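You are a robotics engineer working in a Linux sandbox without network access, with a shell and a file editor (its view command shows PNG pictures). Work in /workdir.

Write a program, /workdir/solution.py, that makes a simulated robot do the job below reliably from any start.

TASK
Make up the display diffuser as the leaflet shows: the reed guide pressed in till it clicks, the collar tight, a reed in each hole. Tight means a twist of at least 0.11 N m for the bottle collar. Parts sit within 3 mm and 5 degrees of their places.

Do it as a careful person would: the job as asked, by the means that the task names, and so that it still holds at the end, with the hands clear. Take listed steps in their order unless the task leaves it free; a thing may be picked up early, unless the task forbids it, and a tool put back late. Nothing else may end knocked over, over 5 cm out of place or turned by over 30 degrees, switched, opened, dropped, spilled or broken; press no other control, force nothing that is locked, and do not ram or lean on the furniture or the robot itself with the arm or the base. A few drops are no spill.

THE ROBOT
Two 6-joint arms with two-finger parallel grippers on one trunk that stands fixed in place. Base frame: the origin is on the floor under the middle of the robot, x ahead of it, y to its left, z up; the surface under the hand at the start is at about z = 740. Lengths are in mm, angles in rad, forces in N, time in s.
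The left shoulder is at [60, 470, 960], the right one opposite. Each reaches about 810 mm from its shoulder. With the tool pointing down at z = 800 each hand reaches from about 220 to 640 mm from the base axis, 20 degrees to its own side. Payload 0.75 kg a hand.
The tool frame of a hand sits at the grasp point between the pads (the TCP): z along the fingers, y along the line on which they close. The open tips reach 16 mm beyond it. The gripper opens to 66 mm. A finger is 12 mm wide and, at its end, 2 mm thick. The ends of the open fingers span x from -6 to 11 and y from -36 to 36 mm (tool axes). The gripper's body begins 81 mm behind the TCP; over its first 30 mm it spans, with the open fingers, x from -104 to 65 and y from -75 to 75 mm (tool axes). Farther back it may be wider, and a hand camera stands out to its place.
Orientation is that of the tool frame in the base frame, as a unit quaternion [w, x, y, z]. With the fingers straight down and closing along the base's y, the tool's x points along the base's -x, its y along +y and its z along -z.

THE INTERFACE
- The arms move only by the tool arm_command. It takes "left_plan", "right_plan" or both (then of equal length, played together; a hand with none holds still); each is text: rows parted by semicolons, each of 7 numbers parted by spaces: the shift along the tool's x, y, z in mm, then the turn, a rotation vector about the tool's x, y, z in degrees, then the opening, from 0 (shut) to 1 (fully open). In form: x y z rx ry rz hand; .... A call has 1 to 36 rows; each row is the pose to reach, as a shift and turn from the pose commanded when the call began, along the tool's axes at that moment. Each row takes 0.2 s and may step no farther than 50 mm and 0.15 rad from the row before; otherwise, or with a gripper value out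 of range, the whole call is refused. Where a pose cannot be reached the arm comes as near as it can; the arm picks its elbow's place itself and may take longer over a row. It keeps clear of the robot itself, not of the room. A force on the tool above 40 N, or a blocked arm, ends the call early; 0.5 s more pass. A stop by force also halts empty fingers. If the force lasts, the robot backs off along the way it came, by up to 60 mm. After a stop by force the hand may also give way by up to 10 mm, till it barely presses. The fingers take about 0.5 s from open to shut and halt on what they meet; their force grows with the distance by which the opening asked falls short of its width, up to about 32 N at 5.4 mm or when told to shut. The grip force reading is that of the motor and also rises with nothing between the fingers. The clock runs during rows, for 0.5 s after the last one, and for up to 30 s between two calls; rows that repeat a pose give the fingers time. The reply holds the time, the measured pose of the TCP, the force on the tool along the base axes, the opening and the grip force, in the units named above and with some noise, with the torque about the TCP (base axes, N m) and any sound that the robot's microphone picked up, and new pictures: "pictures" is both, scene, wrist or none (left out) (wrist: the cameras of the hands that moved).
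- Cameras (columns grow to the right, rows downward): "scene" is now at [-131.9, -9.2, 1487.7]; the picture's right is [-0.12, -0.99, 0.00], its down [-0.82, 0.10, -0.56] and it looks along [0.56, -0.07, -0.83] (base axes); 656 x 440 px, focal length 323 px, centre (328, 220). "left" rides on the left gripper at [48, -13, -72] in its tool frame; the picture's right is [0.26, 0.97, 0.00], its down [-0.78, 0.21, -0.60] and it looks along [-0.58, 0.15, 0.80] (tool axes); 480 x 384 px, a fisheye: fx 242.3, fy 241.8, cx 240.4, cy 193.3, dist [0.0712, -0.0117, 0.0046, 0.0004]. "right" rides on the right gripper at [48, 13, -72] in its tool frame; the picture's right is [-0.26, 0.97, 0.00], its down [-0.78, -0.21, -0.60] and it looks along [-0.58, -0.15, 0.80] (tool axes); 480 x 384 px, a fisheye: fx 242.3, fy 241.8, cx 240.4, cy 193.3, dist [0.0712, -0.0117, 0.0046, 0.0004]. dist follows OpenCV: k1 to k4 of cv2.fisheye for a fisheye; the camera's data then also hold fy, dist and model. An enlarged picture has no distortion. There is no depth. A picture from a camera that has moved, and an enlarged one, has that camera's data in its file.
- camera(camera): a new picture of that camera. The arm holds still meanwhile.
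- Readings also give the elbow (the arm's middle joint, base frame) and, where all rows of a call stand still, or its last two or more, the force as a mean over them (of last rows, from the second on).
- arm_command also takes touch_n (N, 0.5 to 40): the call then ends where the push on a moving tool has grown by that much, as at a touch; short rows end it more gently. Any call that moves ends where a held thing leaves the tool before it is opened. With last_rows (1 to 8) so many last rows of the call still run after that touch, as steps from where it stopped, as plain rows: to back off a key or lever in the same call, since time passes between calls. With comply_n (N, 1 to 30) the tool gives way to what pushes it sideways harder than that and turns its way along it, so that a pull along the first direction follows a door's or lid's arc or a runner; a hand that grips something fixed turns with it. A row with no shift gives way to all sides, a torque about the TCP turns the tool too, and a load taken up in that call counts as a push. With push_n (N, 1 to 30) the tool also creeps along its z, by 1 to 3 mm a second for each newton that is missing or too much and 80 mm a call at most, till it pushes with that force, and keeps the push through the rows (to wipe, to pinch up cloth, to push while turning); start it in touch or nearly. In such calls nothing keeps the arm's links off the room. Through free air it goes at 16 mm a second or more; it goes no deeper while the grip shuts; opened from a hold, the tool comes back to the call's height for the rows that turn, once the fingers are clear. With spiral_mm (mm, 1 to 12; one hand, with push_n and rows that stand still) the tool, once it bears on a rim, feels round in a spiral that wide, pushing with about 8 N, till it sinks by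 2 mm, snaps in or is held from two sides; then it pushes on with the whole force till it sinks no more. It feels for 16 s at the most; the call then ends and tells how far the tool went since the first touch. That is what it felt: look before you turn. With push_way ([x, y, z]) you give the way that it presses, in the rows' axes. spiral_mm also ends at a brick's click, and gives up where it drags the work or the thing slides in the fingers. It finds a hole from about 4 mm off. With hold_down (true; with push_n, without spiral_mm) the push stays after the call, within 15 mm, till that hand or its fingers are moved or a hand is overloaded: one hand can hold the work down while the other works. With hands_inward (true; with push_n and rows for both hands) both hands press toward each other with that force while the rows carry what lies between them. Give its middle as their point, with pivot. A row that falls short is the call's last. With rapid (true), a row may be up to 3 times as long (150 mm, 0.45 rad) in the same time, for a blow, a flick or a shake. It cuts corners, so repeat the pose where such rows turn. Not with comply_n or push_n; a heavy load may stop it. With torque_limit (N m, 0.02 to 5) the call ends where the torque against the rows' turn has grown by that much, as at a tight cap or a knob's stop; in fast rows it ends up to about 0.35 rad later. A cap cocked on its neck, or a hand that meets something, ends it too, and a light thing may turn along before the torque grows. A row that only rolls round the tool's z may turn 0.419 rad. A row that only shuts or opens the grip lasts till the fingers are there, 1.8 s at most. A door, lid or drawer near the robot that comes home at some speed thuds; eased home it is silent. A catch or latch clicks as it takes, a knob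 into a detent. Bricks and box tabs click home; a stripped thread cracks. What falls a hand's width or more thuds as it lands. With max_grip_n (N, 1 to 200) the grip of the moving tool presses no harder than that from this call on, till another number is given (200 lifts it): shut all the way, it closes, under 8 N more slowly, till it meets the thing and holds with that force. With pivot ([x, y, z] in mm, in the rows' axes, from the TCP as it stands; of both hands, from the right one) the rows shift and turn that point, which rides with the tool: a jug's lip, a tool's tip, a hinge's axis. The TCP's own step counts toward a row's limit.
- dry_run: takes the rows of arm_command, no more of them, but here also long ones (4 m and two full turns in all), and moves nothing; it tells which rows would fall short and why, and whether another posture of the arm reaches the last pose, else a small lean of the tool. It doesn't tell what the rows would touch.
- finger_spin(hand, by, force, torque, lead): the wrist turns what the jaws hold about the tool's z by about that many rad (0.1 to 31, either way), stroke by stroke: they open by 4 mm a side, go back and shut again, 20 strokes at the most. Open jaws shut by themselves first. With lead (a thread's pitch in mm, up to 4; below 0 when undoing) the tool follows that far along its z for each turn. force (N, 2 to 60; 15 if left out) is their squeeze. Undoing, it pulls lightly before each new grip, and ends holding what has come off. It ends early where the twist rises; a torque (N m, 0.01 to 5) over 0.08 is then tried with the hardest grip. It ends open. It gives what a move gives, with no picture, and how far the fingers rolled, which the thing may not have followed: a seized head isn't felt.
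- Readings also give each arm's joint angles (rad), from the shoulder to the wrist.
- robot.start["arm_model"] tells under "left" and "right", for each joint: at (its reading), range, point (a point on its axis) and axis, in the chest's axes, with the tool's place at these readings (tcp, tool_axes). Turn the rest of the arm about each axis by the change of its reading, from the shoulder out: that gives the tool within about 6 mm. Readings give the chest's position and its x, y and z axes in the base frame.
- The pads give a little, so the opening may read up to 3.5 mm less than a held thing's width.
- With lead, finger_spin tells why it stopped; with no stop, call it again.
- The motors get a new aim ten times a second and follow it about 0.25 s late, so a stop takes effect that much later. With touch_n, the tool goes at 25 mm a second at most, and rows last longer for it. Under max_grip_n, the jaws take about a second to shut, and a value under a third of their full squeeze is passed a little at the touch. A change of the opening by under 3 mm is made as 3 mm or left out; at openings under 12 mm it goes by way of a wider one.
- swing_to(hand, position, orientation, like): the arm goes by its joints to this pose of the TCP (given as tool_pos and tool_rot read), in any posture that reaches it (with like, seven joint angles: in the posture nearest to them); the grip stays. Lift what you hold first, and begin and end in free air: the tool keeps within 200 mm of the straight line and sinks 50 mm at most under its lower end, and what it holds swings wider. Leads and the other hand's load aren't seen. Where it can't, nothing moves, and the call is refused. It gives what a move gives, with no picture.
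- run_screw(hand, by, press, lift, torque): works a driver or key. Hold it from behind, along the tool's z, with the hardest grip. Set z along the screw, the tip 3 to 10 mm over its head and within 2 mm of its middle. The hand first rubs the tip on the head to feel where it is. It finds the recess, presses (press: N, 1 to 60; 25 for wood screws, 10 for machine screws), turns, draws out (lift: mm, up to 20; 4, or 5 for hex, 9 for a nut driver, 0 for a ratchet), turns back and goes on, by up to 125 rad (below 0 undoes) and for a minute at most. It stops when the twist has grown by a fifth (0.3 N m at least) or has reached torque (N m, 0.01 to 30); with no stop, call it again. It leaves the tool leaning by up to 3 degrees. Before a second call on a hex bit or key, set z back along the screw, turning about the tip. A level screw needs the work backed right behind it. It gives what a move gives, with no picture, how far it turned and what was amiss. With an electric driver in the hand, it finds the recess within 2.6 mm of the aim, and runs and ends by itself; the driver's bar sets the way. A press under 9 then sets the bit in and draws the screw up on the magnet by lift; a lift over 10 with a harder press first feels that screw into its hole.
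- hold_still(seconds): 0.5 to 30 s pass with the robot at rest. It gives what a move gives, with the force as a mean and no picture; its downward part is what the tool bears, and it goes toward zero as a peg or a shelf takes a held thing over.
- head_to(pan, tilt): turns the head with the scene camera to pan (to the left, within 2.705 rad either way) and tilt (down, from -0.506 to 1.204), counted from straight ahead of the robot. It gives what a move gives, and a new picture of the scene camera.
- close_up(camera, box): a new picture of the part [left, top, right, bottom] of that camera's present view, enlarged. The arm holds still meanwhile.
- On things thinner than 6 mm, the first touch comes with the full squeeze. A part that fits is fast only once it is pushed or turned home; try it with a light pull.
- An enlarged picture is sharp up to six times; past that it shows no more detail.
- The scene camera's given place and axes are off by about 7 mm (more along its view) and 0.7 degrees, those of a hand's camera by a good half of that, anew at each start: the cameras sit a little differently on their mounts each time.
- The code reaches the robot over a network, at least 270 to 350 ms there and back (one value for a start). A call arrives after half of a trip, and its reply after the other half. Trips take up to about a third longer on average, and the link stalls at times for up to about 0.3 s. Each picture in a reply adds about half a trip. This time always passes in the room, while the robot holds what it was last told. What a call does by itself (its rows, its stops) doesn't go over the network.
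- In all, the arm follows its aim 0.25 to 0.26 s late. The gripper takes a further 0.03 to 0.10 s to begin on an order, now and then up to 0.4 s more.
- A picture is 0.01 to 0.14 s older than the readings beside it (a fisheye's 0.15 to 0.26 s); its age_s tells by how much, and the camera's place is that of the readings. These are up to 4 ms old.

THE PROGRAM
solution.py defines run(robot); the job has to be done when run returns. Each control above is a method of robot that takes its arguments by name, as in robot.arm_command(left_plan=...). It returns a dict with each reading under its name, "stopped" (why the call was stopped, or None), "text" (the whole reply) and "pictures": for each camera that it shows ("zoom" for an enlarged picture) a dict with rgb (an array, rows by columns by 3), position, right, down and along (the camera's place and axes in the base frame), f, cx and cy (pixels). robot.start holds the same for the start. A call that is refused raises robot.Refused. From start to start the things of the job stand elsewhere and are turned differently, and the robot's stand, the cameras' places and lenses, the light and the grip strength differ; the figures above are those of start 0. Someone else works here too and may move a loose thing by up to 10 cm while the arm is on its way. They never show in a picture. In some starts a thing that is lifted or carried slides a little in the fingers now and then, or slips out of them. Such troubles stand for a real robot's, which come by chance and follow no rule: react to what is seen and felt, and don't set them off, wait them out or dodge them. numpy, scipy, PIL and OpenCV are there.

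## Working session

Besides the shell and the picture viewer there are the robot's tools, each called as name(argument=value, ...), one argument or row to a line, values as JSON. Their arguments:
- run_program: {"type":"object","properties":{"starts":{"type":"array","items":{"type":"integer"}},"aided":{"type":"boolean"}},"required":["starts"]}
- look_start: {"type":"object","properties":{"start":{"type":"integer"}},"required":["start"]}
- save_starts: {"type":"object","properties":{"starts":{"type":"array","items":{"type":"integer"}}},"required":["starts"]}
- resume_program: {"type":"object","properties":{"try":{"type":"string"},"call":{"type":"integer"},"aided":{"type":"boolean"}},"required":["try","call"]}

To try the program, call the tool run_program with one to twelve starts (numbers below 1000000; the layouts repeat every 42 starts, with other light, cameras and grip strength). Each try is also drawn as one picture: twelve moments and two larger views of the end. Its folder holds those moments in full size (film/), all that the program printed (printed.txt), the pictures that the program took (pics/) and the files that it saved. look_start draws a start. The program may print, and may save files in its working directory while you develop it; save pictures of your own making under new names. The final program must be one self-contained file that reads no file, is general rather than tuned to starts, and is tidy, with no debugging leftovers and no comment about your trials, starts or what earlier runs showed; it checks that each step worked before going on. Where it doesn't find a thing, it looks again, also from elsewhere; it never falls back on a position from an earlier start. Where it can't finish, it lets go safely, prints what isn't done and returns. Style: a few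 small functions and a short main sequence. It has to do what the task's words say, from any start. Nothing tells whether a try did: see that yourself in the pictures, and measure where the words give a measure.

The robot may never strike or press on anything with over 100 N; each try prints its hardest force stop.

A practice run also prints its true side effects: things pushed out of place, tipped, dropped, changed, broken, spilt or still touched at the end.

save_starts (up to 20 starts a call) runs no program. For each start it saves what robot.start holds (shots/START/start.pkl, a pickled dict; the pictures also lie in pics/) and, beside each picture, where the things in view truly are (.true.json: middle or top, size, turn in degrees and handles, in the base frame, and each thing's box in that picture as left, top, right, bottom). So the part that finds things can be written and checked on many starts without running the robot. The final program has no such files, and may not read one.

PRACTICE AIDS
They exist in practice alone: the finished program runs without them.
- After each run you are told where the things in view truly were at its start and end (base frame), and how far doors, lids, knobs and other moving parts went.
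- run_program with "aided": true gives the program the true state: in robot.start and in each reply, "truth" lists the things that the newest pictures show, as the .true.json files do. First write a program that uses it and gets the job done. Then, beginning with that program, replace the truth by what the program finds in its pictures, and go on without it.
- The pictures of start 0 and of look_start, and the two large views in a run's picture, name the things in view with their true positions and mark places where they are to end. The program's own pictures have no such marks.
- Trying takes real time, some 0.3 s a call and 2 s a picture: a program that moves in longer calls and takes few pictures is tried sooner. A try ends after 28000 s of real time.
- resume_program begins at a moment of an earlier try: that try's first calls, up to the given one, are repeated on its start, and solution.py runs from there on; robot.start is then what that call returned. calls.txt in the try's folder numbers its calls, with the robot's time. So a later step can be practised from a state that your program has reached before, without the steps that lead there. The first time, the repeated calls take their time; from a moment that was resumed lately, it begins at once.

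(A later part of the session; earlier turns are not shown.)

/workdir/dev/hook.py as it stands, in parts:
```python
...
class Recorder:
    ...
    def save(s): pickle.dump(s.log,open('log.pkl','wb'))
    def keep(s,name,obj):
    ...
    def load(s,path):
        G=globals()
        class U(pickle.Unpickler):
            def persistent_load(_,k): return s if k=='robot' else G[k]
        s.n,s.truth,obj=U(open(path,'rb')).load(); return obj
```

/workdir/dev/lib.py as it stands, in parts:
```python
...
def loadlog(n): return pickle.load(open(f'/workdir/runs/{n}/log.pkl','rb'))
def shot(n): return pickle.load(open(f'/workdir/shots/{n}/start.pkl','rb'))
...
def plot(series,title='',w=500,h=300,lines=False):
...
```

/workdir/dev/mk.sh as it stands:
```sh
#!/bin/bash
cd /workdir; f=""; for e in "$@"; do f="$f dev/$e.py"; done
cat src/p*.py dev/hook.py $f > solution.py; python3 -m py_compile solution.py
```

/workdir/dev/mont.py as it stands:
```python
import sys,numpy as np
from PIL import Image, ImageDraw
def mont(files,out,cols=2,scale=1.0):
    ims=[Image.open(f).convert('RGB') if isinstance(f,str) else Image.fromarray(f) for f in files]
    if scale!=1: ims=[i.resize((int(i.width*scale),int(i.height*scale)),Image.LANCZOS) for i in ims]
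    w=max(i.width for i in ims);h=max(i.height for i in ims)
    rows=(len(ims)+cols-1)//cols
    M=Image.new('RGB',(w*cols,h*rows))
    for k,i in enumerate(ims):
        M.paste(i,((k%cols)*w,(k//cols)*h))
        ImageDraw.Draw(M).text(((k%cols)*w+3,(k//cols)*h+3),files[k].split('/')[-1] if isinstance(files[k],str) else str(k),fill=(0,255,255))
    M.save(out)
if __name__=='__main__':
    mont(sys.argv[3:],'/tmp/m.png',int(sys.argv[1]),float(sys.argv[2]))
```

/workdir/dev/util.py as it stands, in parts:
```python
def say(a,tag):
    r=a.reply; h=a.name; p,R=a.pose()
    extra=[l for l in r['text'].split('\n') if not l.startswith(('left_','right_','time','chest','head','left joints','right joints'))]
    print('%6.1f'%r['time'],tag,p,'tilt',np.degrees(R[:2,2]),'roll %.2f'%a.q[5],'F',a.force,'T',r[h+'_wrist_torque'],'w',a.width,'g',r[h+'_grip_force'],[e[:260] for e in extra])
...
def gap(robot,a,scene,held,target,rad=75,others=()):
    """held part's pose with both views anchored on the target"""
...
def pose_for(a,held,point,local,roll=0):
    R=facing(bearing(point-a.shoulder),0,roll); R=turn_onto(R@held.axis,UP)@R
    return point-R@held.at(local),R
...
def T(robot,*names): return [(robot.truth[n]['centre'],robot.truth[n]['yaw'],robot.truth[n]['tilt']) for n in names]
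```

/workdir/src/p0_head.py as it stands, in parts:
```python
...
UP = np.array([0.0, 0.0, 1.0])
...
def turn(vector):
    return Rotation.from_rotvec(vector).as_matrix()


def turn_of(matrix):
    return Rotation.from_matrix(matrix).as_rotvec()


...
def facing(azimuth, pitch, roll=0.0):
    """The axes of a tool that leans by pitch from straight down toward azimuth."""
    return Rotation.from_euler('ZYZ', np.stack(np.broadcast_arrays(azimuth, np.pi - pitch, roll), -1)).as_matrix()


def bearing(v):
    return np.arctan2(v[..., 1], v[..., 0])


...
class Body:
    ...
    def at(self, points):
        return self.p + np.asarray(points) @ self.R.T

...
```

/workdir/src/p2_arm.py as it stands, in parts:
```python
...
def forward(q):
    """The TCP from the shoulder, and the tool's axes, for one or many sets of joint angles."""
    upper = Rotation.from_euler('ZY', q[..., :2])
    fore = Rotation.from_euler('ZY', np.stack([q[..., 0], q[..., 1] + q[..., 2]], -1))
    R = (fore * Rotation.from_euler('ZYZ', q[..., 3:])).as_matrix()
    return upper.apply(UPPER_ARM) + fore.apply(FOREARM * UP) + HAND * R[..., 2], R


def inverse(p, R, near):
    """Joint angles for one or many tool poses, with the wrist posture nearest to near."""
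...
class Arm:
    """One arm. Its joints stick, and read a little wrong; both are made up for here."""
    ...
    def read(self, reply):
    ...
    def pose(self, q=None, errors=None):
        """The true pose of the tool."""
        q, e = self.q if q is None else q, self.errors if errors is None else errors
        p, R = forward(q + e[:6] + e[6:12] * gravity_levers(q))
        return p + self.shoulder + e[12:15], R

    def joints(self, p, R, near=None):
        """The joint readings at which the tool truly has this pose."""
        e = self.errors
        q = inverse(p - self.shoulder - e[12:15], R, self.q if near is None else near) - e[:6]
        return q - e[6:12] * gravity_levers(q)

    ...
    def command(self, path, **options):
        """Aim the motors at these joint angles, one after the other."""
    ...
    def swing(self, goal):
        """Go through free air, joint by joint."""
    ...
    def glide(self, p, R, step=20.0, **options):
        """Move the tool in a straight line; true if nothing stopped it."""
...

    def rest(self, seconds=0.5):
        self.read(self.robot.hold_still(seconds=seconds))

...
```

```bash
cd /workdir; python3 - <<'EOF'
s=open('src/p2_arm.py').read()
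new='''    def correction(self, p, R, tip):
        """The turn of the joints, but for the stiff shoulder, that brings the tip to where this pose has it."""
        places, axes = self.pose(self.q + np.vstack([np.zeros(6), 1e-4 * np.eye(6)]))
        gaps = np.hstack([places - p + (axes - R) @ tip, 30 * turn_of(axes @ R.T)])
        slopes = (gaps[1:] - gaps[0]).T / 1e-4 * [1, 0, 1, 1, 1, 1]
        return -np.linalg.solve(slopes.T @ slopes + 10 * np.eye(6), slopes.T @ gaps[0])

    def steer(self, shift, error):
        """Move the aim on by shift and against the error. Joints that hardly move need a kick to start."""
        kicked = self.q + shift + error + self.droop + np.clip(4 * error + 3 * shift, -self.PLAY, self.PLAY)
        self.command([np.where([0, 1, 1, 0, 1, 0], self.aim + shift + 0.5 * error, kicked)])

    def creep(self, p, R, tip, step=1.5, lag=2.5):
        """Go down to this pose in short steps, keeping the tip on the plumb line; false if it is held up."""
        height = self.height_over(p, R, tip)
        heights = np.linspace(height, 0, int(max(height, 0) / step) + 2)
        for above, below in zip(heights, heights[1:]):
            shift = self.joints(p + below * UP, R) - self.joints(p + above * UP, R)
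            self.steer(shift, self.correction(p + above * UP, R, tip))
            self.trace.append((below, *(self.pose()[0] + (self.pose()[1] - R) @ tip - p - below * UP), self.force[2], *np.degrees(turn_of(self.pose()[1] @ R.T))))
            if self.reply['stopped'] or self.height_over(p, R, tip) > below + lag:
                return False
        return True

    def height_over(self, p, R, tip):
        here, axes = self.pose()
        return (here - p + (axes - R) @ tip)[2]

    def rest(self'''
s=s.replace("    def rest(self",new,1)
open('src/p2_arm.py','w').write(s)
EOF
cat > dev/e12.py <<'EOF'
def run(robot):
    robot=Recorder(robot); rng=np.random.default_rng(2); np.set_printoptions(precision=1)
    try:
        arms,scene=robot.load('/workdir/runs/012_start0/state_cal.pkl'); b=scene.board; a=arms['left']
        for p,pitch,roll in (([390,70,850],0,0),([480,0,860],.25,0),([330,120,800],0,1.2),([390,0,960],1.2,0)):
            p=np.array(p,float); R=facing(bearing(p-a.shoulder),pitch,roll); tip=np.array([0,0,20.])
            a.swing(a.joints(p+120*UP,R)); a.glide(p+40*UP,R)
            for k in range(3):
                a.glide(p+26*UP,R); a.glide(p+18*UP,R,step=4); a.trace=[]; a.creep(p,R,tip,lag=9); t=np.array(a.trace); t[:,1:4]=t[:,1:4]@turn(a.q[0]*UP); print(t.T[[1,2,3]],t[-1,5:])
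            a.glide(p+120*UP,R)
    finally: robot.save()
EOF
dev/mk.sh e5 util e12
```

```text
(no output)
```

resume_program(
  try="012_start0",
  call=58,
  aided=true,
)

```text
start 0: the program crashed; ended at 280 s after 155 calls; force stops 0; side effects: none; picture: runs/014_start0/film.png
truly, at the start (base frame, mm): diffuser bottle middle [420.0, 200.0, 792.0], turned -90.0 degrees; diffuser reed middle [336.0, -140.0, 762.0], turned -180.0 degrees; diffuser reed middle [358.0, -140.0, 762.0], turned -180.0 degrees; diffuser reed middle [380.0, -140.0, 762.0], turned -180.0 degrees; diffuser reed middle [402.0, -140.0, 762.0], turned -180.0 degrees; diffuser reed middle [424.0, -140.0, 762.0], turned -180.0 degrees; reed guide middle [355.0, 200.0, 756.0], turned -56.0 degrees; bottle collar middle [411.0, 271.0, 761.0], turned 16.0 degrees; diffuser parts board middle [380.0, 50.0, 751.0], turned -90.0 degrees; teak plinth middle [390.0, 70.0, 761.0], turned -90.0 degrees
truly, at the end (base frame, mm): diffuser bottle middle [420.0, 200.0, 792.0], turned -90.0 degrees; diffuser reed middle [336.0, -140.0, 762.0], turned -180.0 degrees; diffuser reed middle [358.0, -140.0, 762.0], turned -180.0 degrees; diffuser reed middle [380.0, -140.0, 762.0], turned -180.0 degrees; diffuser reed middle [402.0, -140.0, 762.0], turned -180.0 degrees; diffuser reed middle [424.0, -140.0, 762.0], turned -180.0 degrees; reed guide middle [355.0, 200.0, 756.0], turned -56.0 degrees; bottle collar middle [411.0, 271.0, 761.0], turned 16.0 degrees; teak plinth middle [390.0, 70.0, 761.0], turned -90.0 degrees; diffuser parts board middle [380.0, 50.0, 751.0], turned -90.0 degrees; diffuser leaflet middle [733.0, 41.0, 873.0], turned -95.0 degrees
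  1.7  1.8  1.2 -1.5 -1.6 -0.1 -0.6 -0.6 -0.5 -0.1  2.   1.2  0.4  0.3  0.   0.2 -0.5 -0.3]
 [-0.7 -0.2  0.7  1.2  0.1  0.5  0.5  0.4  0.2  0.2  0.1 -0.2  0.7 -0.3  0.4 -0.3  0.5 -0.4  0.2  0.4]
 [ 2.8  4.5  3.5  3.8  3.9 -2.8 -1.3  0.5 -2.4 -0.7  1.   3.2  5.5  1.6  1.2  0.6  0.8  1.7 -0.7  0.7]] [-0.7 -0.8  0. ]
[[-0.8 -1.  -0.7 -1.2  0.   0.2  0.7  0.3 -0.8 -1.3 -0.9 -0.9]
 [ 0.4  0.2 -2.  -0.5  1.1  1.2 -1.5 -1.7  0.1 -0.1  1.4 -0.4]
 [-0.8  0.3 -0.1 -0.4 -0.5 -0.4  0.4  0.3 -1.4 -0.7 -0.3 -0.4]] [ 0.2 -0.1 -0. ]
[[ 0.   0.3  1.3  3.3  1.5  1.   0.1 -0.1 -1.1 -0.1  0.3 -0.6 -1.4  1.3]
 [ 0.3 -0.2 -0.9  0.9  0.5 -0.5  0.7  0.2 -1.   0.3 -0.3  0.6  0.6  0.4]
 [-0.7  0.5  0.2  1.6  1.   0.5 -0.3 -0.  -0.4 -0.5  0.6 -0.3 -0.7  0. ]] [-0.  -0.3 -0.4]
[[ 0.3  2.6  3.2  2.4  0.9  0.5 -0.1 -2.  -1.2 -1.9 -0.4 -1.2 -1.8]
 [-0.7 -0.6 -0.6  1.2  0.6 -0.3 -0.2  0.9  0.1  0.2  0.3  0.2  0.1]
 [ 0.1  1.5  2.   1.7  0.6  0.4  0.3 -2.1 -0.9 -1.  -0.8 -0.7 -0.5]] [ 0.3  0.2 -0. ]
Traceback (most recent call last):
  File "solution.py", line 747, in run
    a.glide(p+26*UP,R); a.glide(p+18*UP,R,step=4); a.trace=[]; a.creep(p,R,tip,lag=9); t=np.array(a.trace); t[:,1:4]=t[:,1:4]@turn(a.q[0]*UP); print(t.T[[1,2,3]],t[-1,5:])
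                                                               ~~~~~~~^^^^^^^^^^^^^^^
  File "solution.py", line 426, in creep
    self.steer(shift, self.correction(p + above * UP, R, tip))
    ~~~~~~~~~~^^^^^^^^^^^^^^^^^^^^^^^^^^^^^^^^^^^^^^^^^^^^^^^^
  File "solution.py", line 418, in steer
    self.command([np.where([0, 1, 1, 0, 1, 0], self.aim + shift + 0.5 * error, kicked)])
    ~~~~~~~~~~~~^^^^^^^^^^^^^^^^^^^^^^^^^^^^^^^^^^^^^^^^^^^^^^^^^^^^^^^^^^^^^^^^^^^^^^^^
  File "solution.py", line 363, in command
    self.read(self.robot.arm_command(**{self.name + '_plan': plan}, **options))
              ~~~~~~~~~~~~~~~~~~~~~~^^^^^^^^^^^^^^^^^^^^^^^^^^^^^^^^^^^^^^^^^^
  File "solution.py", line 649, in f
    r=getattr(s.r,name)(**kw); s.n+=1; s.log.append((name,kw,dict(r))); s.note(r); return r
Refused: row 1 steps farther than a row can; nothing moved
```

```bash
cd /workdir; cat runs/014_start0/printed.txt
```

```text
[[ 0.3 -1.6 -0.8 -1.1 -0.5  0.6  0.4  0.6  1.5  1.5  0.8 -0.4]
 [ 0.2 -1.7  0.1 -0.4 -0.1  0.2 -0.5  0.5 -0.1  0.5  1.  -0.1]
 [-1.3 -2.6 -1.9 -0.8 -0.6  0.8  0.7  0.8  1.3  0.8  0.9  0.1]] [0.3 0.3 0.1]
[[ 1.  -0.8 -0.7  0.3  0.8  1.   1.2 -0.  -0.5 -0.3  0.5  0.6  0.4]
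 [ 0.1  1.   0.8 -1.4 -0.6 -0.1  1.   0.7 -0.7 -0.8  0.9  0.9  1.2]
 [ 1.   0.4  0.9  2.2  2.   3.3  3.   1.5 -0.1  1.2  2.4  3.1  2.5]] [-1.2 -1.3  0.1]
[[ 1.1  1.1  2.1  3.1  2.4  0.6  0.1 -0.7 -0.4  0.2 -0.3  0.3 -0.4 -1.4]
 [ 0.4 -0.4 -0.5  0.4 -0.1 -1.  -1.2  1.4  0.7  0.3 -1.6 -0.7  0.7  0.2]
 [ 1.4 -0.1  1.3  2.8  2.3  0.8  0.  -0.9  0.3  0.7 -0.8 -1.  -1.5 -0.6]] [0.2 0.1 0.1]
[[-1.   0.1 -0.7 -0.2 -0.2 -1.  -0.6 -0.5  0.9  1.6  1.3  0.2]
 [ 0.3  1.  -0.1 -0.2 -1.4 -0.6 -0.3 -0.6 -0.   0.3 -0.8 -0.2]
 [-2.7 -1.7 -0.9  0.3 -2.6 -1.6 -0.2  1.2  2.9  2.9  2.1 -0. ]] [-0.1 -0.   0. ]
[[ 0.4 -0.2 -0.1 -0.2  0.1  0.5  0.5  0.6 -0.6 -0.6 -0.6  0.3  1. ]
 [-0.2 -0.   0.   0.1  0.1  0.1  0.8 -0.2  0.1  0.   0.1  0.2  0.4]
 [-1.3 -3.7 -2.2 -0.7  1.   2.5  2.2  2.6 -1.4 -0.8  0.7  2.5  3.4]] [-0.2 -0.1  0.1]
[[ 2.5  1.8  1.7  1.8  1.2 -1.5 -1.6 -0.1 -0.6 -0.6 -0.5 -0.1  2.   1.2  0.4  0.3  0.   0.2 -0.5 -0.3]
 [-0.7 -0.2  0.7  1.2  0.1  0.5  0.5  0.4  0.2  0.2  0.1 -0.2  0.7 -0.3  0.4 -0.3  0.5 -0.4  0.2  0.4]
 [ 2.8  4.5  3.5  3.8  3.9 -2.8 -1.3  0.5 -2.4 -0.7  1.   3.2  5.5  1.6  1.2  0.6  0.8  1.7 -0.7  0.7]] [-0.7 -0.8  0. ]
[[-0.8 -1.  -0.7 -1.2  0.   0.2  0.7  0.3 -0.8 -1.3 -0.9 -0.9]
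 [ 0.4  0.2 -2.  -0.5  1.1  1.2 -1.5 -1.7  0.1 -0.1  1.4 -0.4]
 [-0.8  0.3 -0.1 -0.4 -0.5 -0.4  0.4  0.3 -1.4 -0.7 -0.3 -0.4]] [ 0.2 -0.1 -0. ]
[[ 0.   0.3  1.3  3.3  1.5  1.   0.1 -0.1 -1.1 -0.1  0.3 -0.6 -1.4  1.3]
 [ 0.3 -0.2 -0.9  0.9  0.5 -0.5  0.7  0.2 -1.   0.3 -0.3  0.6  0.6  0.4]
 [-0.7  0.5  0.2  1.6  1.   0.5 -0.3 -0.  -0.4 -0.5  0.6 -0.3 -0.7  0. ]] [-0.  -0.3 -0.4]
[[ 0.3  2.6  3.2  2.4  0.9  0.5 -0.1 -2.  -1.2 -1.9 -0.4 -1.2 -1.8]
 [-0.7 -0.6 -0.6  1.2  0.6 -0.3 -0.2  0.9  0.1  0.2  0.3  0.2  0.1]
 [ 0.1  1.5  2.   1.7  0.6  0.4  0.3 -2.1 -0.9 -1.  -0.8 -0.7 -0.5]] [ 0.3  0.2 -0. ]
Traceback (most recent call last):
  File "solution.py", line 747, in run
    a.glide(p+26*UP,R); a.glide(p+18*UP,R,step=4); a.trace=[]; a.creep(p,R,tip,lag=9); t=np.array(a.trace); t[:,1:4]=t[:,1:4]@turn(a.q[0]*UP); print(t.T[[1,2,3]],t[-1,5:])
                                                               ~~~~~~~^^^^^^^^^^^^^^^
  File "solution.py", line 426, in creep
    self.steer(shift, self.correction(p + above * UP, R, tip))
    ~~~~~~~~~~^^^^^^^^^^^^^^^^^^^^^^^^^^^^^^^^^^^^^^^^^^^^^^^^
  File "solution.py", line 418, in steer
    self.command([np.where([0, 1, 1, 0, 1, 0], self.aim + shift + 0.5 * error, kicked)])
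    ~~~~~~~~~~~~^^^^^^^^^^^^^^^^^^^^^^^^^^^^^^^^^^^^^^^^^^^^^^^^^^^^^^^^^^^^^^^^^^^^^^^^
  File "solution.py", line 363, in command
    self.read(self.robot.arm_command(**{self.name + '_plan': plan}, **options))
              ~~~~~~~~~~~~~~~~~~~~~~^^^^^^^^^^^^^^^^^^^^^^^^^^^^^^^^^^^^^^^^^^
  File "solution.py", line 649, in f
    r=getattr(s.r,name)(**kw); s.n+=1; s.log.append((name,kw,dict(r))); s.note(r); return r
Refused: row 1 steps farther than a row can; nothing moved
```

```bash
cd /workdir; cat > dev/t10.py <<'EOF'
from lib import *
class Fake:
    def __init__(s,st): s.start=st
def series(run,h='left',aim0=None):
    log=loadlog(run); a=Arm(Fake(shot(0)),h); out=[]; pa=None
    for n,kw,r in log[1:]:
        if n=='mark' or h+'_tool_pos' not in r: continue
        q0=a.q.copy(); a.read(r)
        if n=='swing_to':
            w,x,y,z=kw['orientation']; pa=(np.array(kw['position'])-a.shoulder,Rotation.from_quat([x,y,z,w]).as_matrix())
        elif n=='arm_command' and pa is not None:
            v=np.array(kw[h+'_plan'].split(';')[-1].split(),float); pa=(pa[0]+pa[1]@v[:3],pa[1]@turn(np.radians(v[3:6])))
        if pa is not None: out.append((n,r['time'],inverse(*pa,a.q),q0,a.q.copy(),len(kw.get(h+'_plan','').split(';'))))
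    return out
if __name__=='__main__':
    S=[[s for s in series(r) if s[0]=='arm_command'] for r in('013_start0','014_start0')]
    ims=[]
    for j in range(6):
        ser=[]
        for s in S:
            x=np.array([(a[j]-q0[j])*1e3 for _,_,a,q0,q,_ in s]); y=np.array([(q[j]-q0[j])*1e3 for _,_,a,q0,q,_ in s]); k=np.abs(y)<20; ser.append((x[k],y[k]))
        ims.append(plot(ser,'dq vs aim-q0 j%d'%(j+1),h=400))
    mont(ims,'/tmp/m.png',3)
EOF
python3 dev/t10.py
```

```text
(no output)
```

View /tmp/m.png

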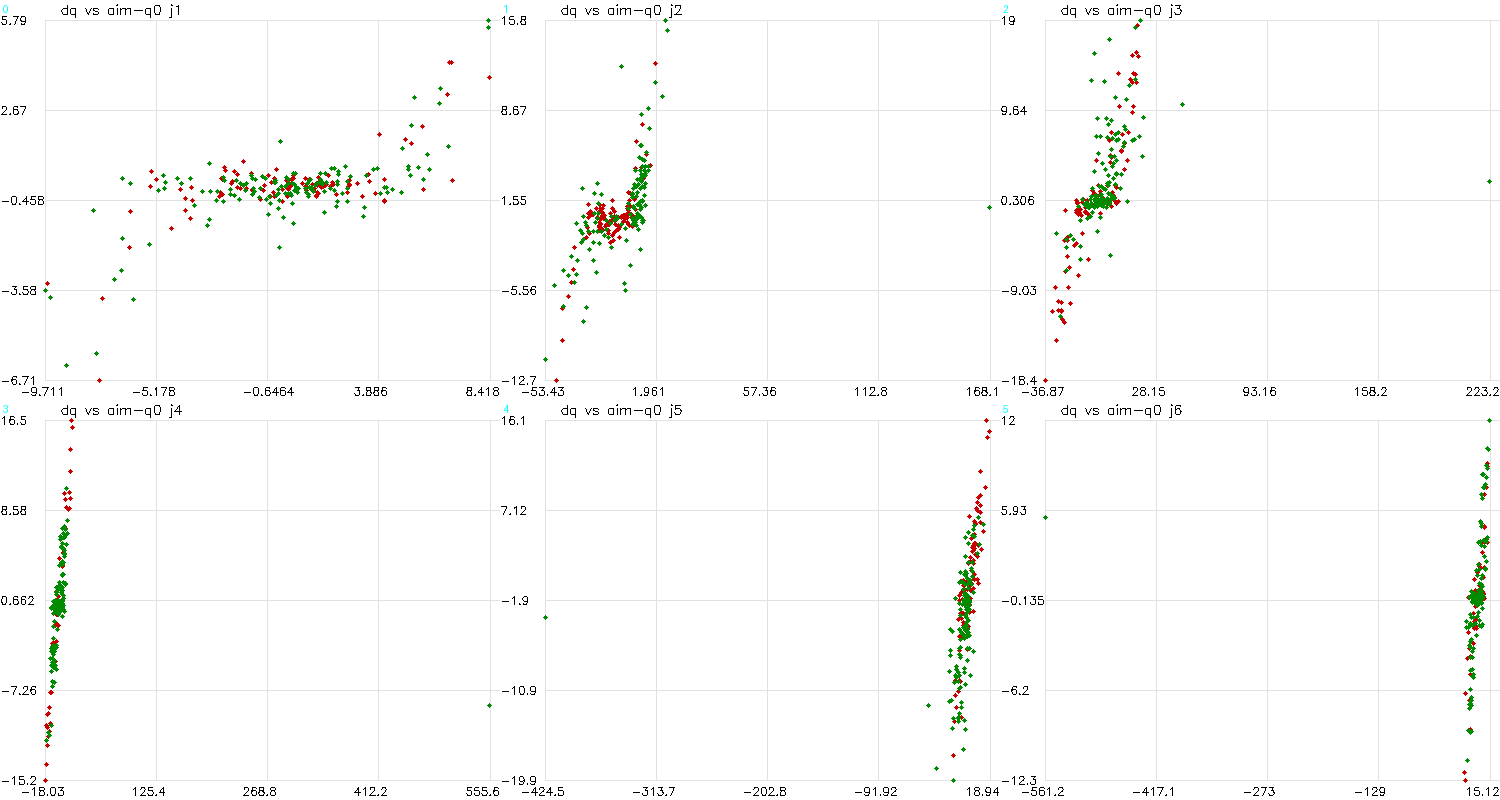

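```bash
cd /workdir; sed -i 's/k=np.abs(y)<20;/k=(np.abs(y)<14)\&(np.abs(x)<50);/' dev/t10.py; python3 dev/t10.py
```

```text
(no output)
```

View /tmp/m.png

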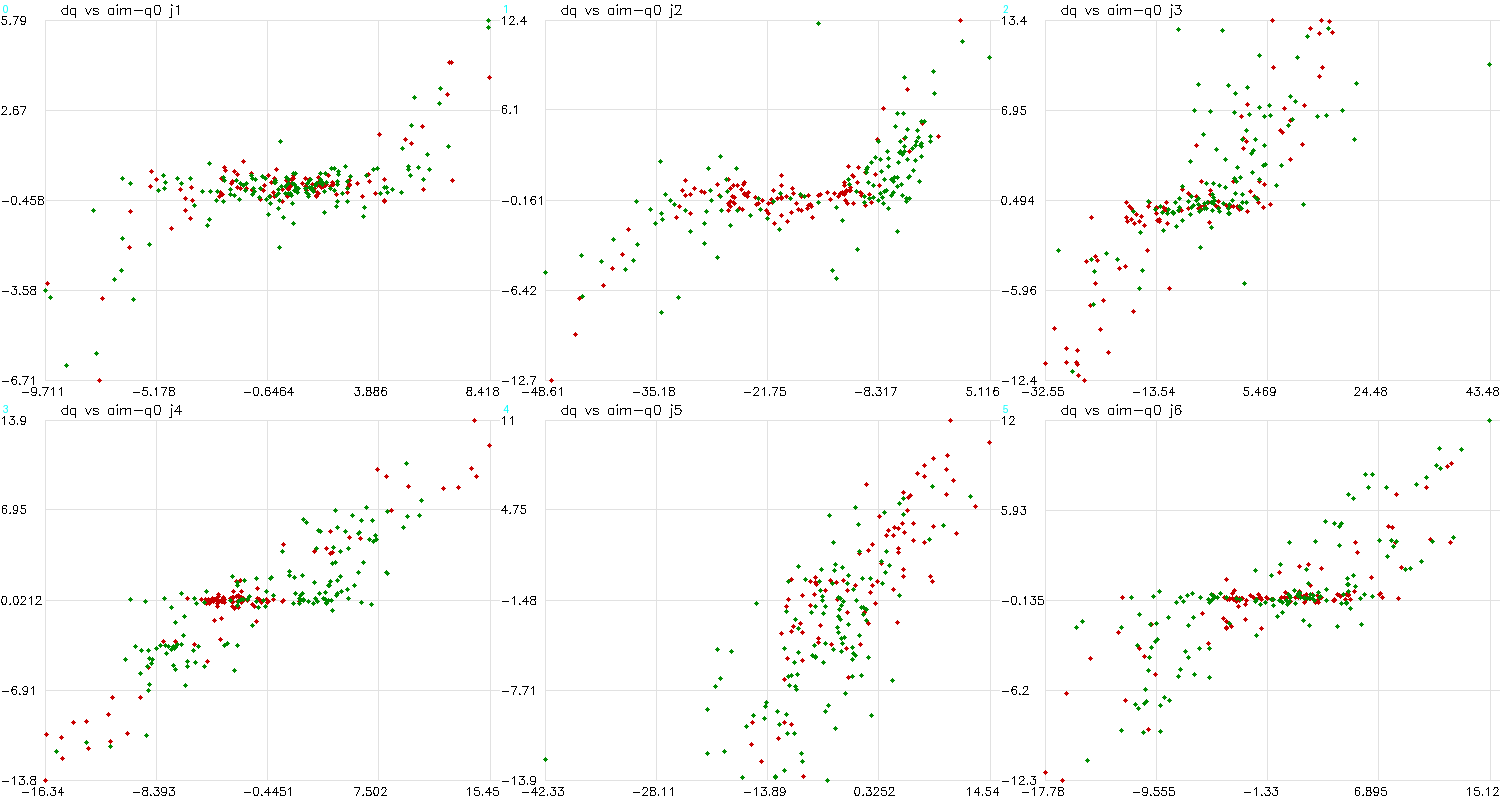

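```bash
cd /workdir; cat > dev/t11.py <<'EOF'
from t10 import *
S=[s for s in series('014_start0') if s[0]=='arm_command']; S2=[s for s in series('013_start0') if s[0]=='arm_command']
ims=[]
for s,sl in ((S,np.s_[0:50]),(S2,np.s_[0:34]),(S2,np.s_[34:74])):
  for j in (2,3,4):
    a=np.array([x[2][j] for x in s])[sl]*1e3; q=np.array([x[4][j] for x in s])[sl]*1e3; n=np.arange(len(a)); m=np.median(a); k=np.abs(a-m)<45
    ims.append(plot([(n[k],a[k]-m),(n[k],q[k]-m)],'j%d aim(red) q(green)'%(j+1),lines=True))
mont(ims,'/tmp/m.png',3)
EOF
python3 dev/t11.py
```

```text
(no output)
```

View /tmp/m.png

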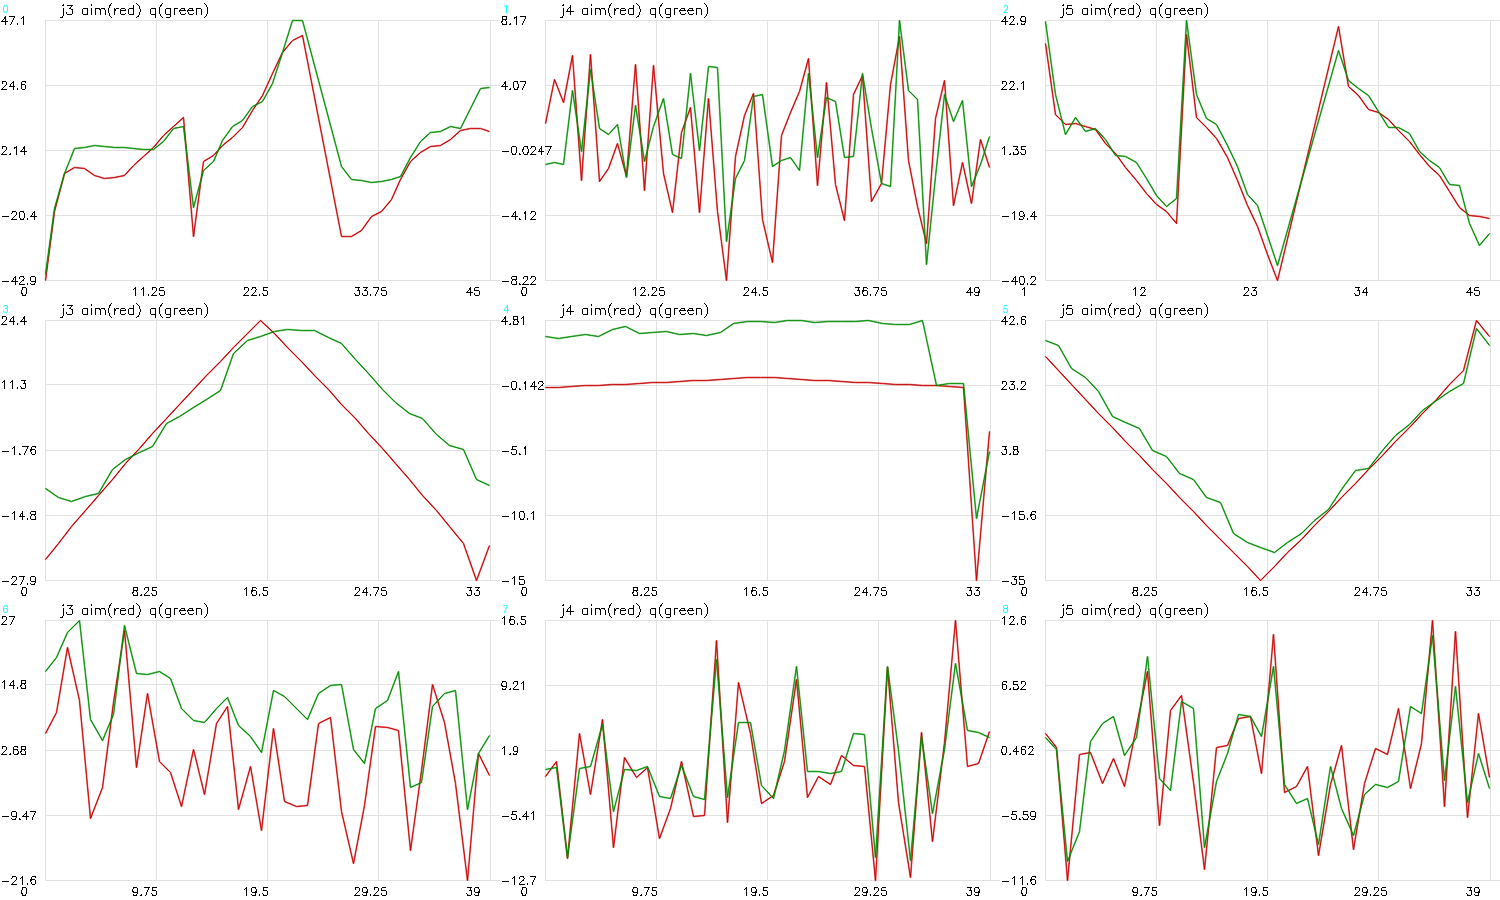

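```bash
cd /workdir; cat > dev/e11.py <<'EOF'
def run(robot):
    robot=Recorder(robot); rng=np.random.default_rng(2)
    try:
        arms,scene=robot.load('/workdir/runs/012_start0/state_cal.pkl'); b=scene.board; a=arms['left']
        R=facing(bearing(b.seat-a.shoulder),0); p=b.seat+150*UP
        a.swing(a.joints(p,R)); a.rest(); base=a.aim.copy()
        for roll in (0,0.025,0.08):
          for i in range(50):
            aim=base+rng.uniform(-1,1,size=6)*[.008,.018,.014,.006,.007,0]
            a.command([aim+[0,0,0,0,0,roll],aim])
    finally: robot.save()
EOF
dev/mk.sh e5 util e11; cat > dev/t11.py <<'EOF'
from t10 import *
S=[s for s in series(sys.argv[1]) if s[0]=='arm_command']; ims=[]
for g in range(3):
  s=S[50*g:50*g+50]
  for j in (1,2,3,4):
    x=np.array([(a[j]-q0[j])*1e3 for _,_,a,q0,q,_ in s]); y=np.array([(q[j]-q0[j])*1e3 for _,_,a,q0,q,_ in s]); ims.append(plot([(x,y)],'group %d j%d'%(g,j+1),w=390))
mont(ims,'/tmp/m.png',4)
EOF
```

```text
(no output)
```

resume_program(
  try="012_start0",
  call=58,
)

```text
start 0: the program ran to its end; ended at 290 s after 152 calls; force stops 0; side effects: none; picture: runs/015_start0/film.png
truly, at the start (base frame, mm): diffuser bottle middle [420.0, 200.0, 792.0], turned -90.0 degrees; diffuser reed middle [336.0, -140.0, 762.0], turned -180.0 degrees; diffuser reed middle [358.0, -140.0, 762.0], turned -180.0 degrees; diffuser reed middle [380.0, -140.0, 762.0], turned -180.0 degrees; diffuser reed middle [402.0, -140.0, 762.0], turned -180.0 degrees; diffuser reed middle [424.0, -140.0, 762.0], turned -180.0 degrees; reed guide middle [355.0, 200.0, 756.0], turned -56.0 degrees; bottle collar middle [411.0, 271.0, 761.0], turned 16.0 degrees; diffuser parts board middle [380.0, 50.0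, 751.0], turned -90.0 degrees; teak plinth middle [390.0, 70.0, 761.0], turned -90.0 degrees
truly, at the end (base frame, mm): diffuser bottle middle [420.0, 200.0, 792.0], turned -90.0 degrees; diffuser reed middle [336.0, -140.0, 762.0], turned -180.0 degrees; diffuser reed middle [358.0, -140.0, 762.0], turned -180.0 degrees; diffuser reed middle [380.0, -140.0, 762.0], turned -180.0 degrees; diffuser reed middle [402.0, -140.0, 762.0], turned -180.0 degrees; diffuser reed middle [424.0, -140.0, 762.0], turned -180.0 degrees; reed guide middle [355.0, 200.0, 756.0], turned -56.0 degrees; bottle collar middle [411.0, 271.0, 761.0], turned 16.0 degrees; teak plinth middle [390.0, 70.0, 761.0], turned -90.0 degrees; diffuser parts board middle [380.0, 50.0, 751.0], turned -90.0 degrees; diffuser leaflet middle [733.0, 41.0, 873.0], turned -95.0 degrees
```

```bash
cd /workdir; python3 dev/t11.py 015_start0
```

```text
(no output)
```

View /tmp/m.png

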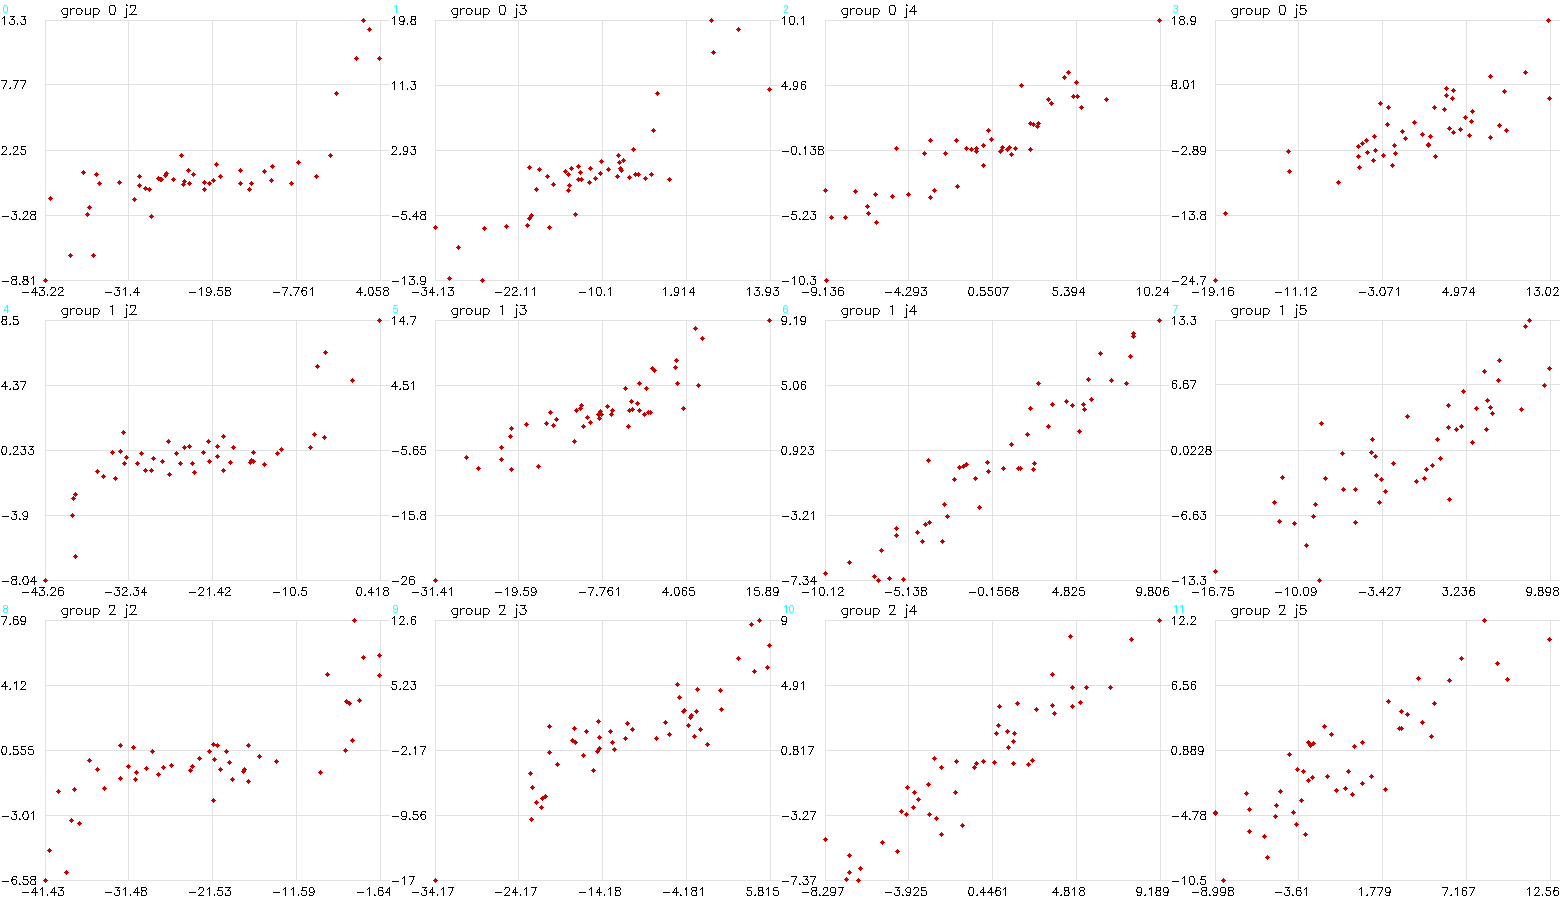

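```bash
cd /workdir; cat > dev/t12.py <<'EOF'
from t10 import *
S=[s for s in series(sys.argv[1]) if s[0]=='arm_command']
A=np.array([s[2] for s in S])*1e3; Q0=np.array([s[3] for s in S])*1e3; Q=np.array([s[4] for s in S])*1e3
for g in range(3):
  k=np.arange(50*g+1,50*g+50)
  for j in (3,4):
    y=(Q-A)[k,j]; print(g,j+1,'std %.2f'%y.std(),end=' ')
    for name,X in (('step',(A[k]-A[k-1])[:,:5]),('gap',(A-Q0)[k,:5]),('end',np.delete((A-Q)[k,:5],j,1)),('aim',A[k,:5])):
        X=np.column_stack([X,np.ones(len(k))]); c=np.linalg.lstsq(X,y,rcond=None)[0]; print(name,c[:-1],'%.2f'%(y-X@c).std(),end=' ')
    print()
P,R=forward(Q/1e3); Pa,Ra=forward(A/1e3)
k=np.arange(100,125); np.set_printoptions(precision=1); print((A-A.mean(0))[k].T); print((Q-A)[k].T)
EOF
python3 dev/t12.py 015_start0
```

```text
0 4 std 1.98 step [-0.04  0.01 -0.   -0.28 -0.  ] 1.47 gap [-0.06  0.02  0.01 -0.28  0.04] 1.44 end [ 0.07  0.04 -0.04 -0.  ] 1.90 aim [-0.02  0.04  0.   -0.27  0.  ] 1.73 
0 5 std 4.15 step [ 0.14 -0.05 -0.06  0.01 -0.17] 3.85 gap [ 0.14 -0.08 -0.07  0.04 -0.24] 3.60 end [ 0.04 -0.11  0.11 -0.01] 3.94 aim [ 0.24 -0.08 -0.19  0.23 -0.23] 3.53 
1 4 std 1.57 step [-0.03 -0.03 -0.03 -0.19 -0.03] 1.29 gap [-0.03 -0.04 -0.03 -0.18 -0.03] 1.31 end [0.01 0.01 0.03 0.02] 1.56 aim [-0.02 -0.02 -0.03 -0.17 -0.06] 1.44 
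1 5 std 3.52 step [ 0.01 -0.06 -0.04  0.06 -0.3 ] 3.06 gap [-0.05 -0.03 -0.01  0.11 -0.26] 3.08 end [-0.17  0.03  0.27  0.09] 3.18 aim [ 0.02 -0.02 -0.02  0.22 -0.31] 3.19 
2 4 std 1.47 step [ 0.01 -0.   -0.01 -0.13  0.04] 1.38 gap [ 0.01  0.   -0.03 -0.08  0.02] 1.40 end [ 0.05  0.02 -0.07 -0.07] 1.41 aim [ 0.04  0.01 -0.02 -0.    0.04] 1.44 
2 5 std 2.43 step [ 0.02 -0.01 -0.01  0.07 -0.11] 2.32 gap [-0.02 -0.03 -0.03  0.08 -0.11] 2.27 end [-0.09 -0.07  0.09 -0.18] 2.26 aim [-0.05 -0.04  0.02  0.13 -0.2 ] 2.16 
[[ -5.3   4.8   4.   -3.4   5.2   1.2  -0.5   1.6   0.3  -6.    1.8   0.6   7.1  -1.9  -6.7   7.4   0.7  -8.1   4.   -4.3   6.6  -4.2   2.9   2.4  -3.9]
 [ -0.5   5.7 -13.    1.2  14.3  18.6   7.7 -10.4   7.9   3.9  -1.2  -2.5 -10.   14.2  -1.7  -9.1  18.9 -13.3   1.7  -5.9  17.2  16.6   8.3 -10.8   7.3]
 [  9.5  12.1 -13.2   7.6  10.9   3.6   0.7  -5.    4.1   0.4 -11.6   0.9  -7.6 -12.    2.2  -7.3  -6.2  10.1  -8.    2.3  -5.5  10.1   6.2  -9.    2.8]
 [  2.2   5.5   3.7   1.6  -1.    1.4  -1.9   2.1  -3.8  -2.   -3.    1.8   2.7  -2.7   0.8  -0.9  -3.4  -4.4  -3.2   0.6  -3.9  -0.3   1.4   1.9  -4.4]
 [  1.3   5.9   2.2   4.7   5.5  -2.1  -4.5  -3.8   5.9  -1.9  -5.1  -4.2   6.6   1.4   0.3  -5.8   1.5   1.8  -3.9  -6.2  -3.1   0.5  -5.3  -1.8  -3.3]
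 [ -0.   -0.   -0.   -0.   -0.   -0.   -0.   -0.   -0.   -0.   -0.   -0.   -0.   -0.   -0.   -0.   -0.   -0.   -0.   -0.   -0.   -0.   -0.   -0.   -0. ]]
[[ 2.5 -4.7 -3.1  4.4 -4.5 -0.7  1.5 -1.1  0.4  3.  -4.  -2.1 -3.2  3.1  5.2 -3.7  3.   2.6 -2.   3.2 -3.6  2.8 -4.8 -4.4  2.6]
 [20.  13.8 33.3 18.1  6.   6.3 18.  36.2 17.2 21.3 26.1 26.9 32.8  8.  23.5 31.6  9.3 34.8 20.4 27.1  7.4 12.6 21.7 35.9 17.2]
 [ 7.6  8.9 17.2  8.5 10.5 16.6 15.7 13.7  6.8 10.7 12.6  4.7 13.2 17.8  5.4 12.5 10.5  4.  13.9  5.1 11.6  2.7  7.6 18.   5.9]
 [ 2.  -0.3  1.5  0.9  1.1  0.7  2.4 -1.6  1.2 -0.5  0.2  0.1  1.6  1.2 -2.4  1.2  1.8 -0.4  0.2  0.  -1.1 -1.1  0.6  0.1 -0.2]
 [-4.6 -0.7  4.2  0.3 -2.5  0.3  4.1 -0.1 -2.8  1.1  4.7 -1.8 -2.  -3.3  2.9  4.3 -0.1  1.1  2.4  2.1 -2.5  0.9  0.6  1.2  1.2]
 [ 5.4  4.5  4.7  5.9 11.6  9.8  7.5  9.4 11.7  9.7  9.6  4.6  9.7  4.8  7.5  7.6  4.9  9.7 11.5  7.5  7.6  7.5 11.3  5.7  5.7]]
```

```bash
cd /workdir; python3 - <<'EOF'
s=open('src/p2_arm.py').read()
a=s.index('    def correction('); b=s.index('    def rest(self')
new='''    def shift(self, *shifts, **options):
        """Move the aim by these shifts from where it is now, as it stands."""
        p, R = forward(self.aim)
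        return self.command([inverse(p + shift, R, self.aim) for shift in shifts], **options)

    def off(self, p, R, tip):
        """How far a point that rides with the tool is from where this pose has it."""
        here, axes = self.pose()
        return here - p + (axes - R) @ tip

'''
open('src/p2_arm.py','w').write(s[:a]+new+s[b:])
EOF
cat > dev/e12.py <<'EOF'
def creep(a,p,R,tip,step=1.5,lag=2.5,gain=0.5,tag=''):
    h=a.off(p,R,tip)[2]; out=[]; ok=True
    for k in range(40):
        e=a.off(p,R,tip); 
        if e[2]<0.5: break
        if k>4 and e[2]>min(o[2]+step*i-step*(len(out)-1) for i,o in enumerate(out) if i>=len(out)-4)+lag: ok=False; break
        a.shift(np.r_[-gain*e[:2],-step]); out.append(np.r_[a.off(p,R,tip),a.force[2]])
    t=np.array(out); t[:,:3]=t[:,:3]@turn(a.q[0]*UP); print(tag,np.round(t.T,1)); return ok
def run(robot):
    robot=Recorder(robot)
    try:
        arms,scene,plinth,bottle,held=robot.load('/workdir/runs/012_start0/state_guideheld.pkl'); a=arms['left']; tip=held.at(-7.5*UP)
        for k in range(2):
            held,bottle=gap(robot,a,scene,held,bottle,45); tip=held.at(-7.5*UP)
            p,R=pose_for(a,held,bottle.p+43*UP,-7.5*UP); a.glide(p+22*UP,R); a.glide(p+16*UP,R,step=3); creep(a,p+3*UP,R,tip,lag=9)
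        held,bottle=gap(robot,a,scene,held,bottle,45); tip=held.at(-7.5*UP); p,R=pose_for(a,held,bottle.p+43*UP,-7.5*UP)
        creep(a,p-7*UP,R,tip,step=1); print(T(robot,'reed guide','diffuser bottle')); gap(robot,a,scene,held,bottle,45); print(T(robot,'reed guide','diffuser bottle'))
        robot.keep('guideset',(arms,scene,plinth,bottle,held))
        a.command([a.aim]*4,push_n=22,spiral_mm=3); say(a,'spiral'); print(a.reply['text'][:600]); gap(robot,a,scene,held,bottle,45); print(T(robot,'reed guide','diffuser bottle'))
    finally: robot.save()
EOF
dev/mk.sh e5 util e12
```

```text
(no output)
```

resume_program(
  try="012_start0",
  call=324,
  aided=true,
)

```text
start 0: the program ran to its end; ended at 508 s after 61 calls; force stops 0; side effects: df guide is still touched; picture: runs/016_start0/film.png
truly, at the start (base frame, mm): diffuser bottle middle [420.0, 200.0, 792.0], turned -90.0 degrees; diffuser reed middle [336.0, -140.0, 762.0], turned -180.0 degrees; diffuser reed middle [358.0, -140.0, 762.0], turned -180.0 degrees; diffuser reed middle [380.0, -140.0, 762.0], turned -180.0 degrees; diffuser reed middle [402.0, -140.0, 762.0], turned -180.0 degrees; diffuser reed middle [424.0, -140.0, 762.0], turned -180.0 degrees; reed guide middle [355.0, 200.0, 756.0], turned -56.0 degrees; bottle collar middle [411.0, 271.0, 761.0], turned 16.0 degrees; diffuser parts board middle [380.0, 50.0, 751.0], turned -90.0 degrees; teak plinth middle [390.0, 70.0, 761.0], turned -90.0 degrees
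truly, at the end (base frame, mm): diffuser bottle middle [390.0, 71.0, 798.0], turned -102.0 degrees; diffuser reed middle [336.0, -140.0, 762.0], turned -180.0 degrees; diffuser reed middle [358.0, -140.0, 762.0], turned -180.0 degrees; diffuser reed middle [380.0, -140.0, 762.0], turned -180.0 degrees; diffuser reed middle [402.0, -140.0, 762.0], turned -180.0 degrees; diffuser reed middle [424.0, -140.0, 762.0], turned -180.0 degrees; reed guide middle [390.0, 71.0, 843.0], turned -62.0 degrees; bottle collar middle [411.0, 271.0, 761.0], turned 16.0 degrees; teak plinth middle [389.0, 72.0, 761.0], turned -90.0 degrees; diffuser parts board middle [380.0, 50.0, 751.0], turned -90.0 degrees; diffuser leaflet middle [733.0, 41.0, 873.0], turned -95.0 degrees
  gap: anchors [ 0.76 -0.04 -1.57] [-0.24  0.26 -0.07] part [ 1.9  -1.53 78.79] [0.25 0.22] 0.93
 [[-0.6 -1.3 -0.6 -0.9 -0.3 -0.5  0.1  0.5  1.3  1.6]
 [-1.  -1.  -1.  -1.  -0.9 -1.  -1.1 -1.  -0.9 -0.8]
 [12.2 10.1  9.6  6.4  6.2  3.4  2.9  1.6  1.4  0.3]
 [ 2.   0.9  0.9  0.4  1.8 -0.5  1.1  0.   2.   1.3]]
  gap: anchors [ 0.51 -0.36 -0.81] [ 0.29  0.01 -0.1 ] part [ 0.32 -1.75 53.69] [-0.65 -0.31] 0.93
 [[ 3.6  3.   0.9  0.3  0.3  0.1 -0.   0.1  0.1  0.5 -0.1 -0.5 -0.1  0.6  0.3]
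 [ 2.2  0.1 -0.2 -0.2 -0.2 -0.2 -0.3 -0.5 -0.5 -0.4 -0.6 -0.5 -0.4 -0.6 -0.4]
 [17.9 15.8 11.   9.   8.6  7.2  5.9  5.2  4.6  4.3  2.7  1.7  1.6  1.3 -0.2]
 [ 0.9  0.3  0.1 -0.2 -1.4  0.5  0.5  0.2  0.6 -0.2 -0.1 -0.5  1.2  0.4  0.5]]
  gap: anchors [ 0.3  -0.36 -0.81] [-0.33 -0.02 -0.03] part [-0.29 -0.34 53.09] [-0.88  1.12] 0.91
 [[ 0.2  0.5  0.9  0.7 -0.5 -0.5  0.  -0.2  0.4  0.1  0.2  0.2  0.3  1.1  1.3  1.5]
 [-0.2 -0.2 -0.4 -0.4 -0.3 -0.2 -0.3 -0.3 -0.1 -0.1 -0.1 -0.1  0.1  0.3  0.2  0.4]
 [ 9.5  9.   8.7  7.7  6.   5.8  5.1  4.8  4.7  3.4  2.   1.8  1.6  1.2  1.2  1.2]
 [ 0.2  1.4  1.4  1.9  1.3  1.2  1.6  1.5  1.8  1.3  2.5  2.4  4.9  8.8  9.2  9.4]]
[([389.0, 72.0, 843.0], -63.0, 2), ([389.0, 72.0, 798.0], -102.0, 0)]
  gap: anchors [ 1.12 -1.18 -0.5 ] [ 1.   -0.63 -0.09] part [ 0.24  0.02 44.87] [-1.37  1.79] 0.89
[([389.0, 72.0, 843.0], -63.0, 2), ([389.0, 72.0, 798.0], -102.0, 0)]
KEPT guideset at call 381 t 486.7
 505.1 spiral [391.62  69.74 858.35] tilt [ 1.32 -1.69] roll -0.03 F [-5.2  5.8 11.2] T [0.05, 0.08, -0.01] w 28.8 g 31.5 ['the left tool went since the first touch: [0.9, -0.6, 0.0]']
time: 505.1
left_tool_pos: [396.8, 71.2, 856.4]
left_tool_rot: [0.018, 0.425, 0.905, 0.022]
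left_contact_force: [-5.2, 5.8, 11.2]
left_mean force: [-0.72, 0.35, 9.41]
left_wrist_torque: [0.05, 0.08, -0.01]
left_gripper_width: 28.8
left_grip_force: 31.5
left_joint angles: [0.892, 0.686, 0.0, 1.22, -0.059, 1.223, 0.031]
left_elbow: [208.1, 286.0, 1154.9]
right_tool_pos: [311.4, -465.7, 1053.0]
right_tool_rot: [0.022, -0.006, 0.999, 0.024]
right_contact_force: [-0.9, 0.8, -0.5]
right_mean force: [0.04, 0.04, -0.11]
right_wrist_torque: [0.02, 0.0, -0.02]
right_gripper_width: 66.0
right_grip_force:
  gap: anchors [ 1.61 -1.95  0.05] [ 0.43 -0.29 -1.25] part [ 1.78 -1.2  46.33] [-0.72  1.43] 0.60
[([390.0, 71.0, 843.0], -62.0, 2), ([390.0, 71.0, 798.0], -102.0, 0)]
```

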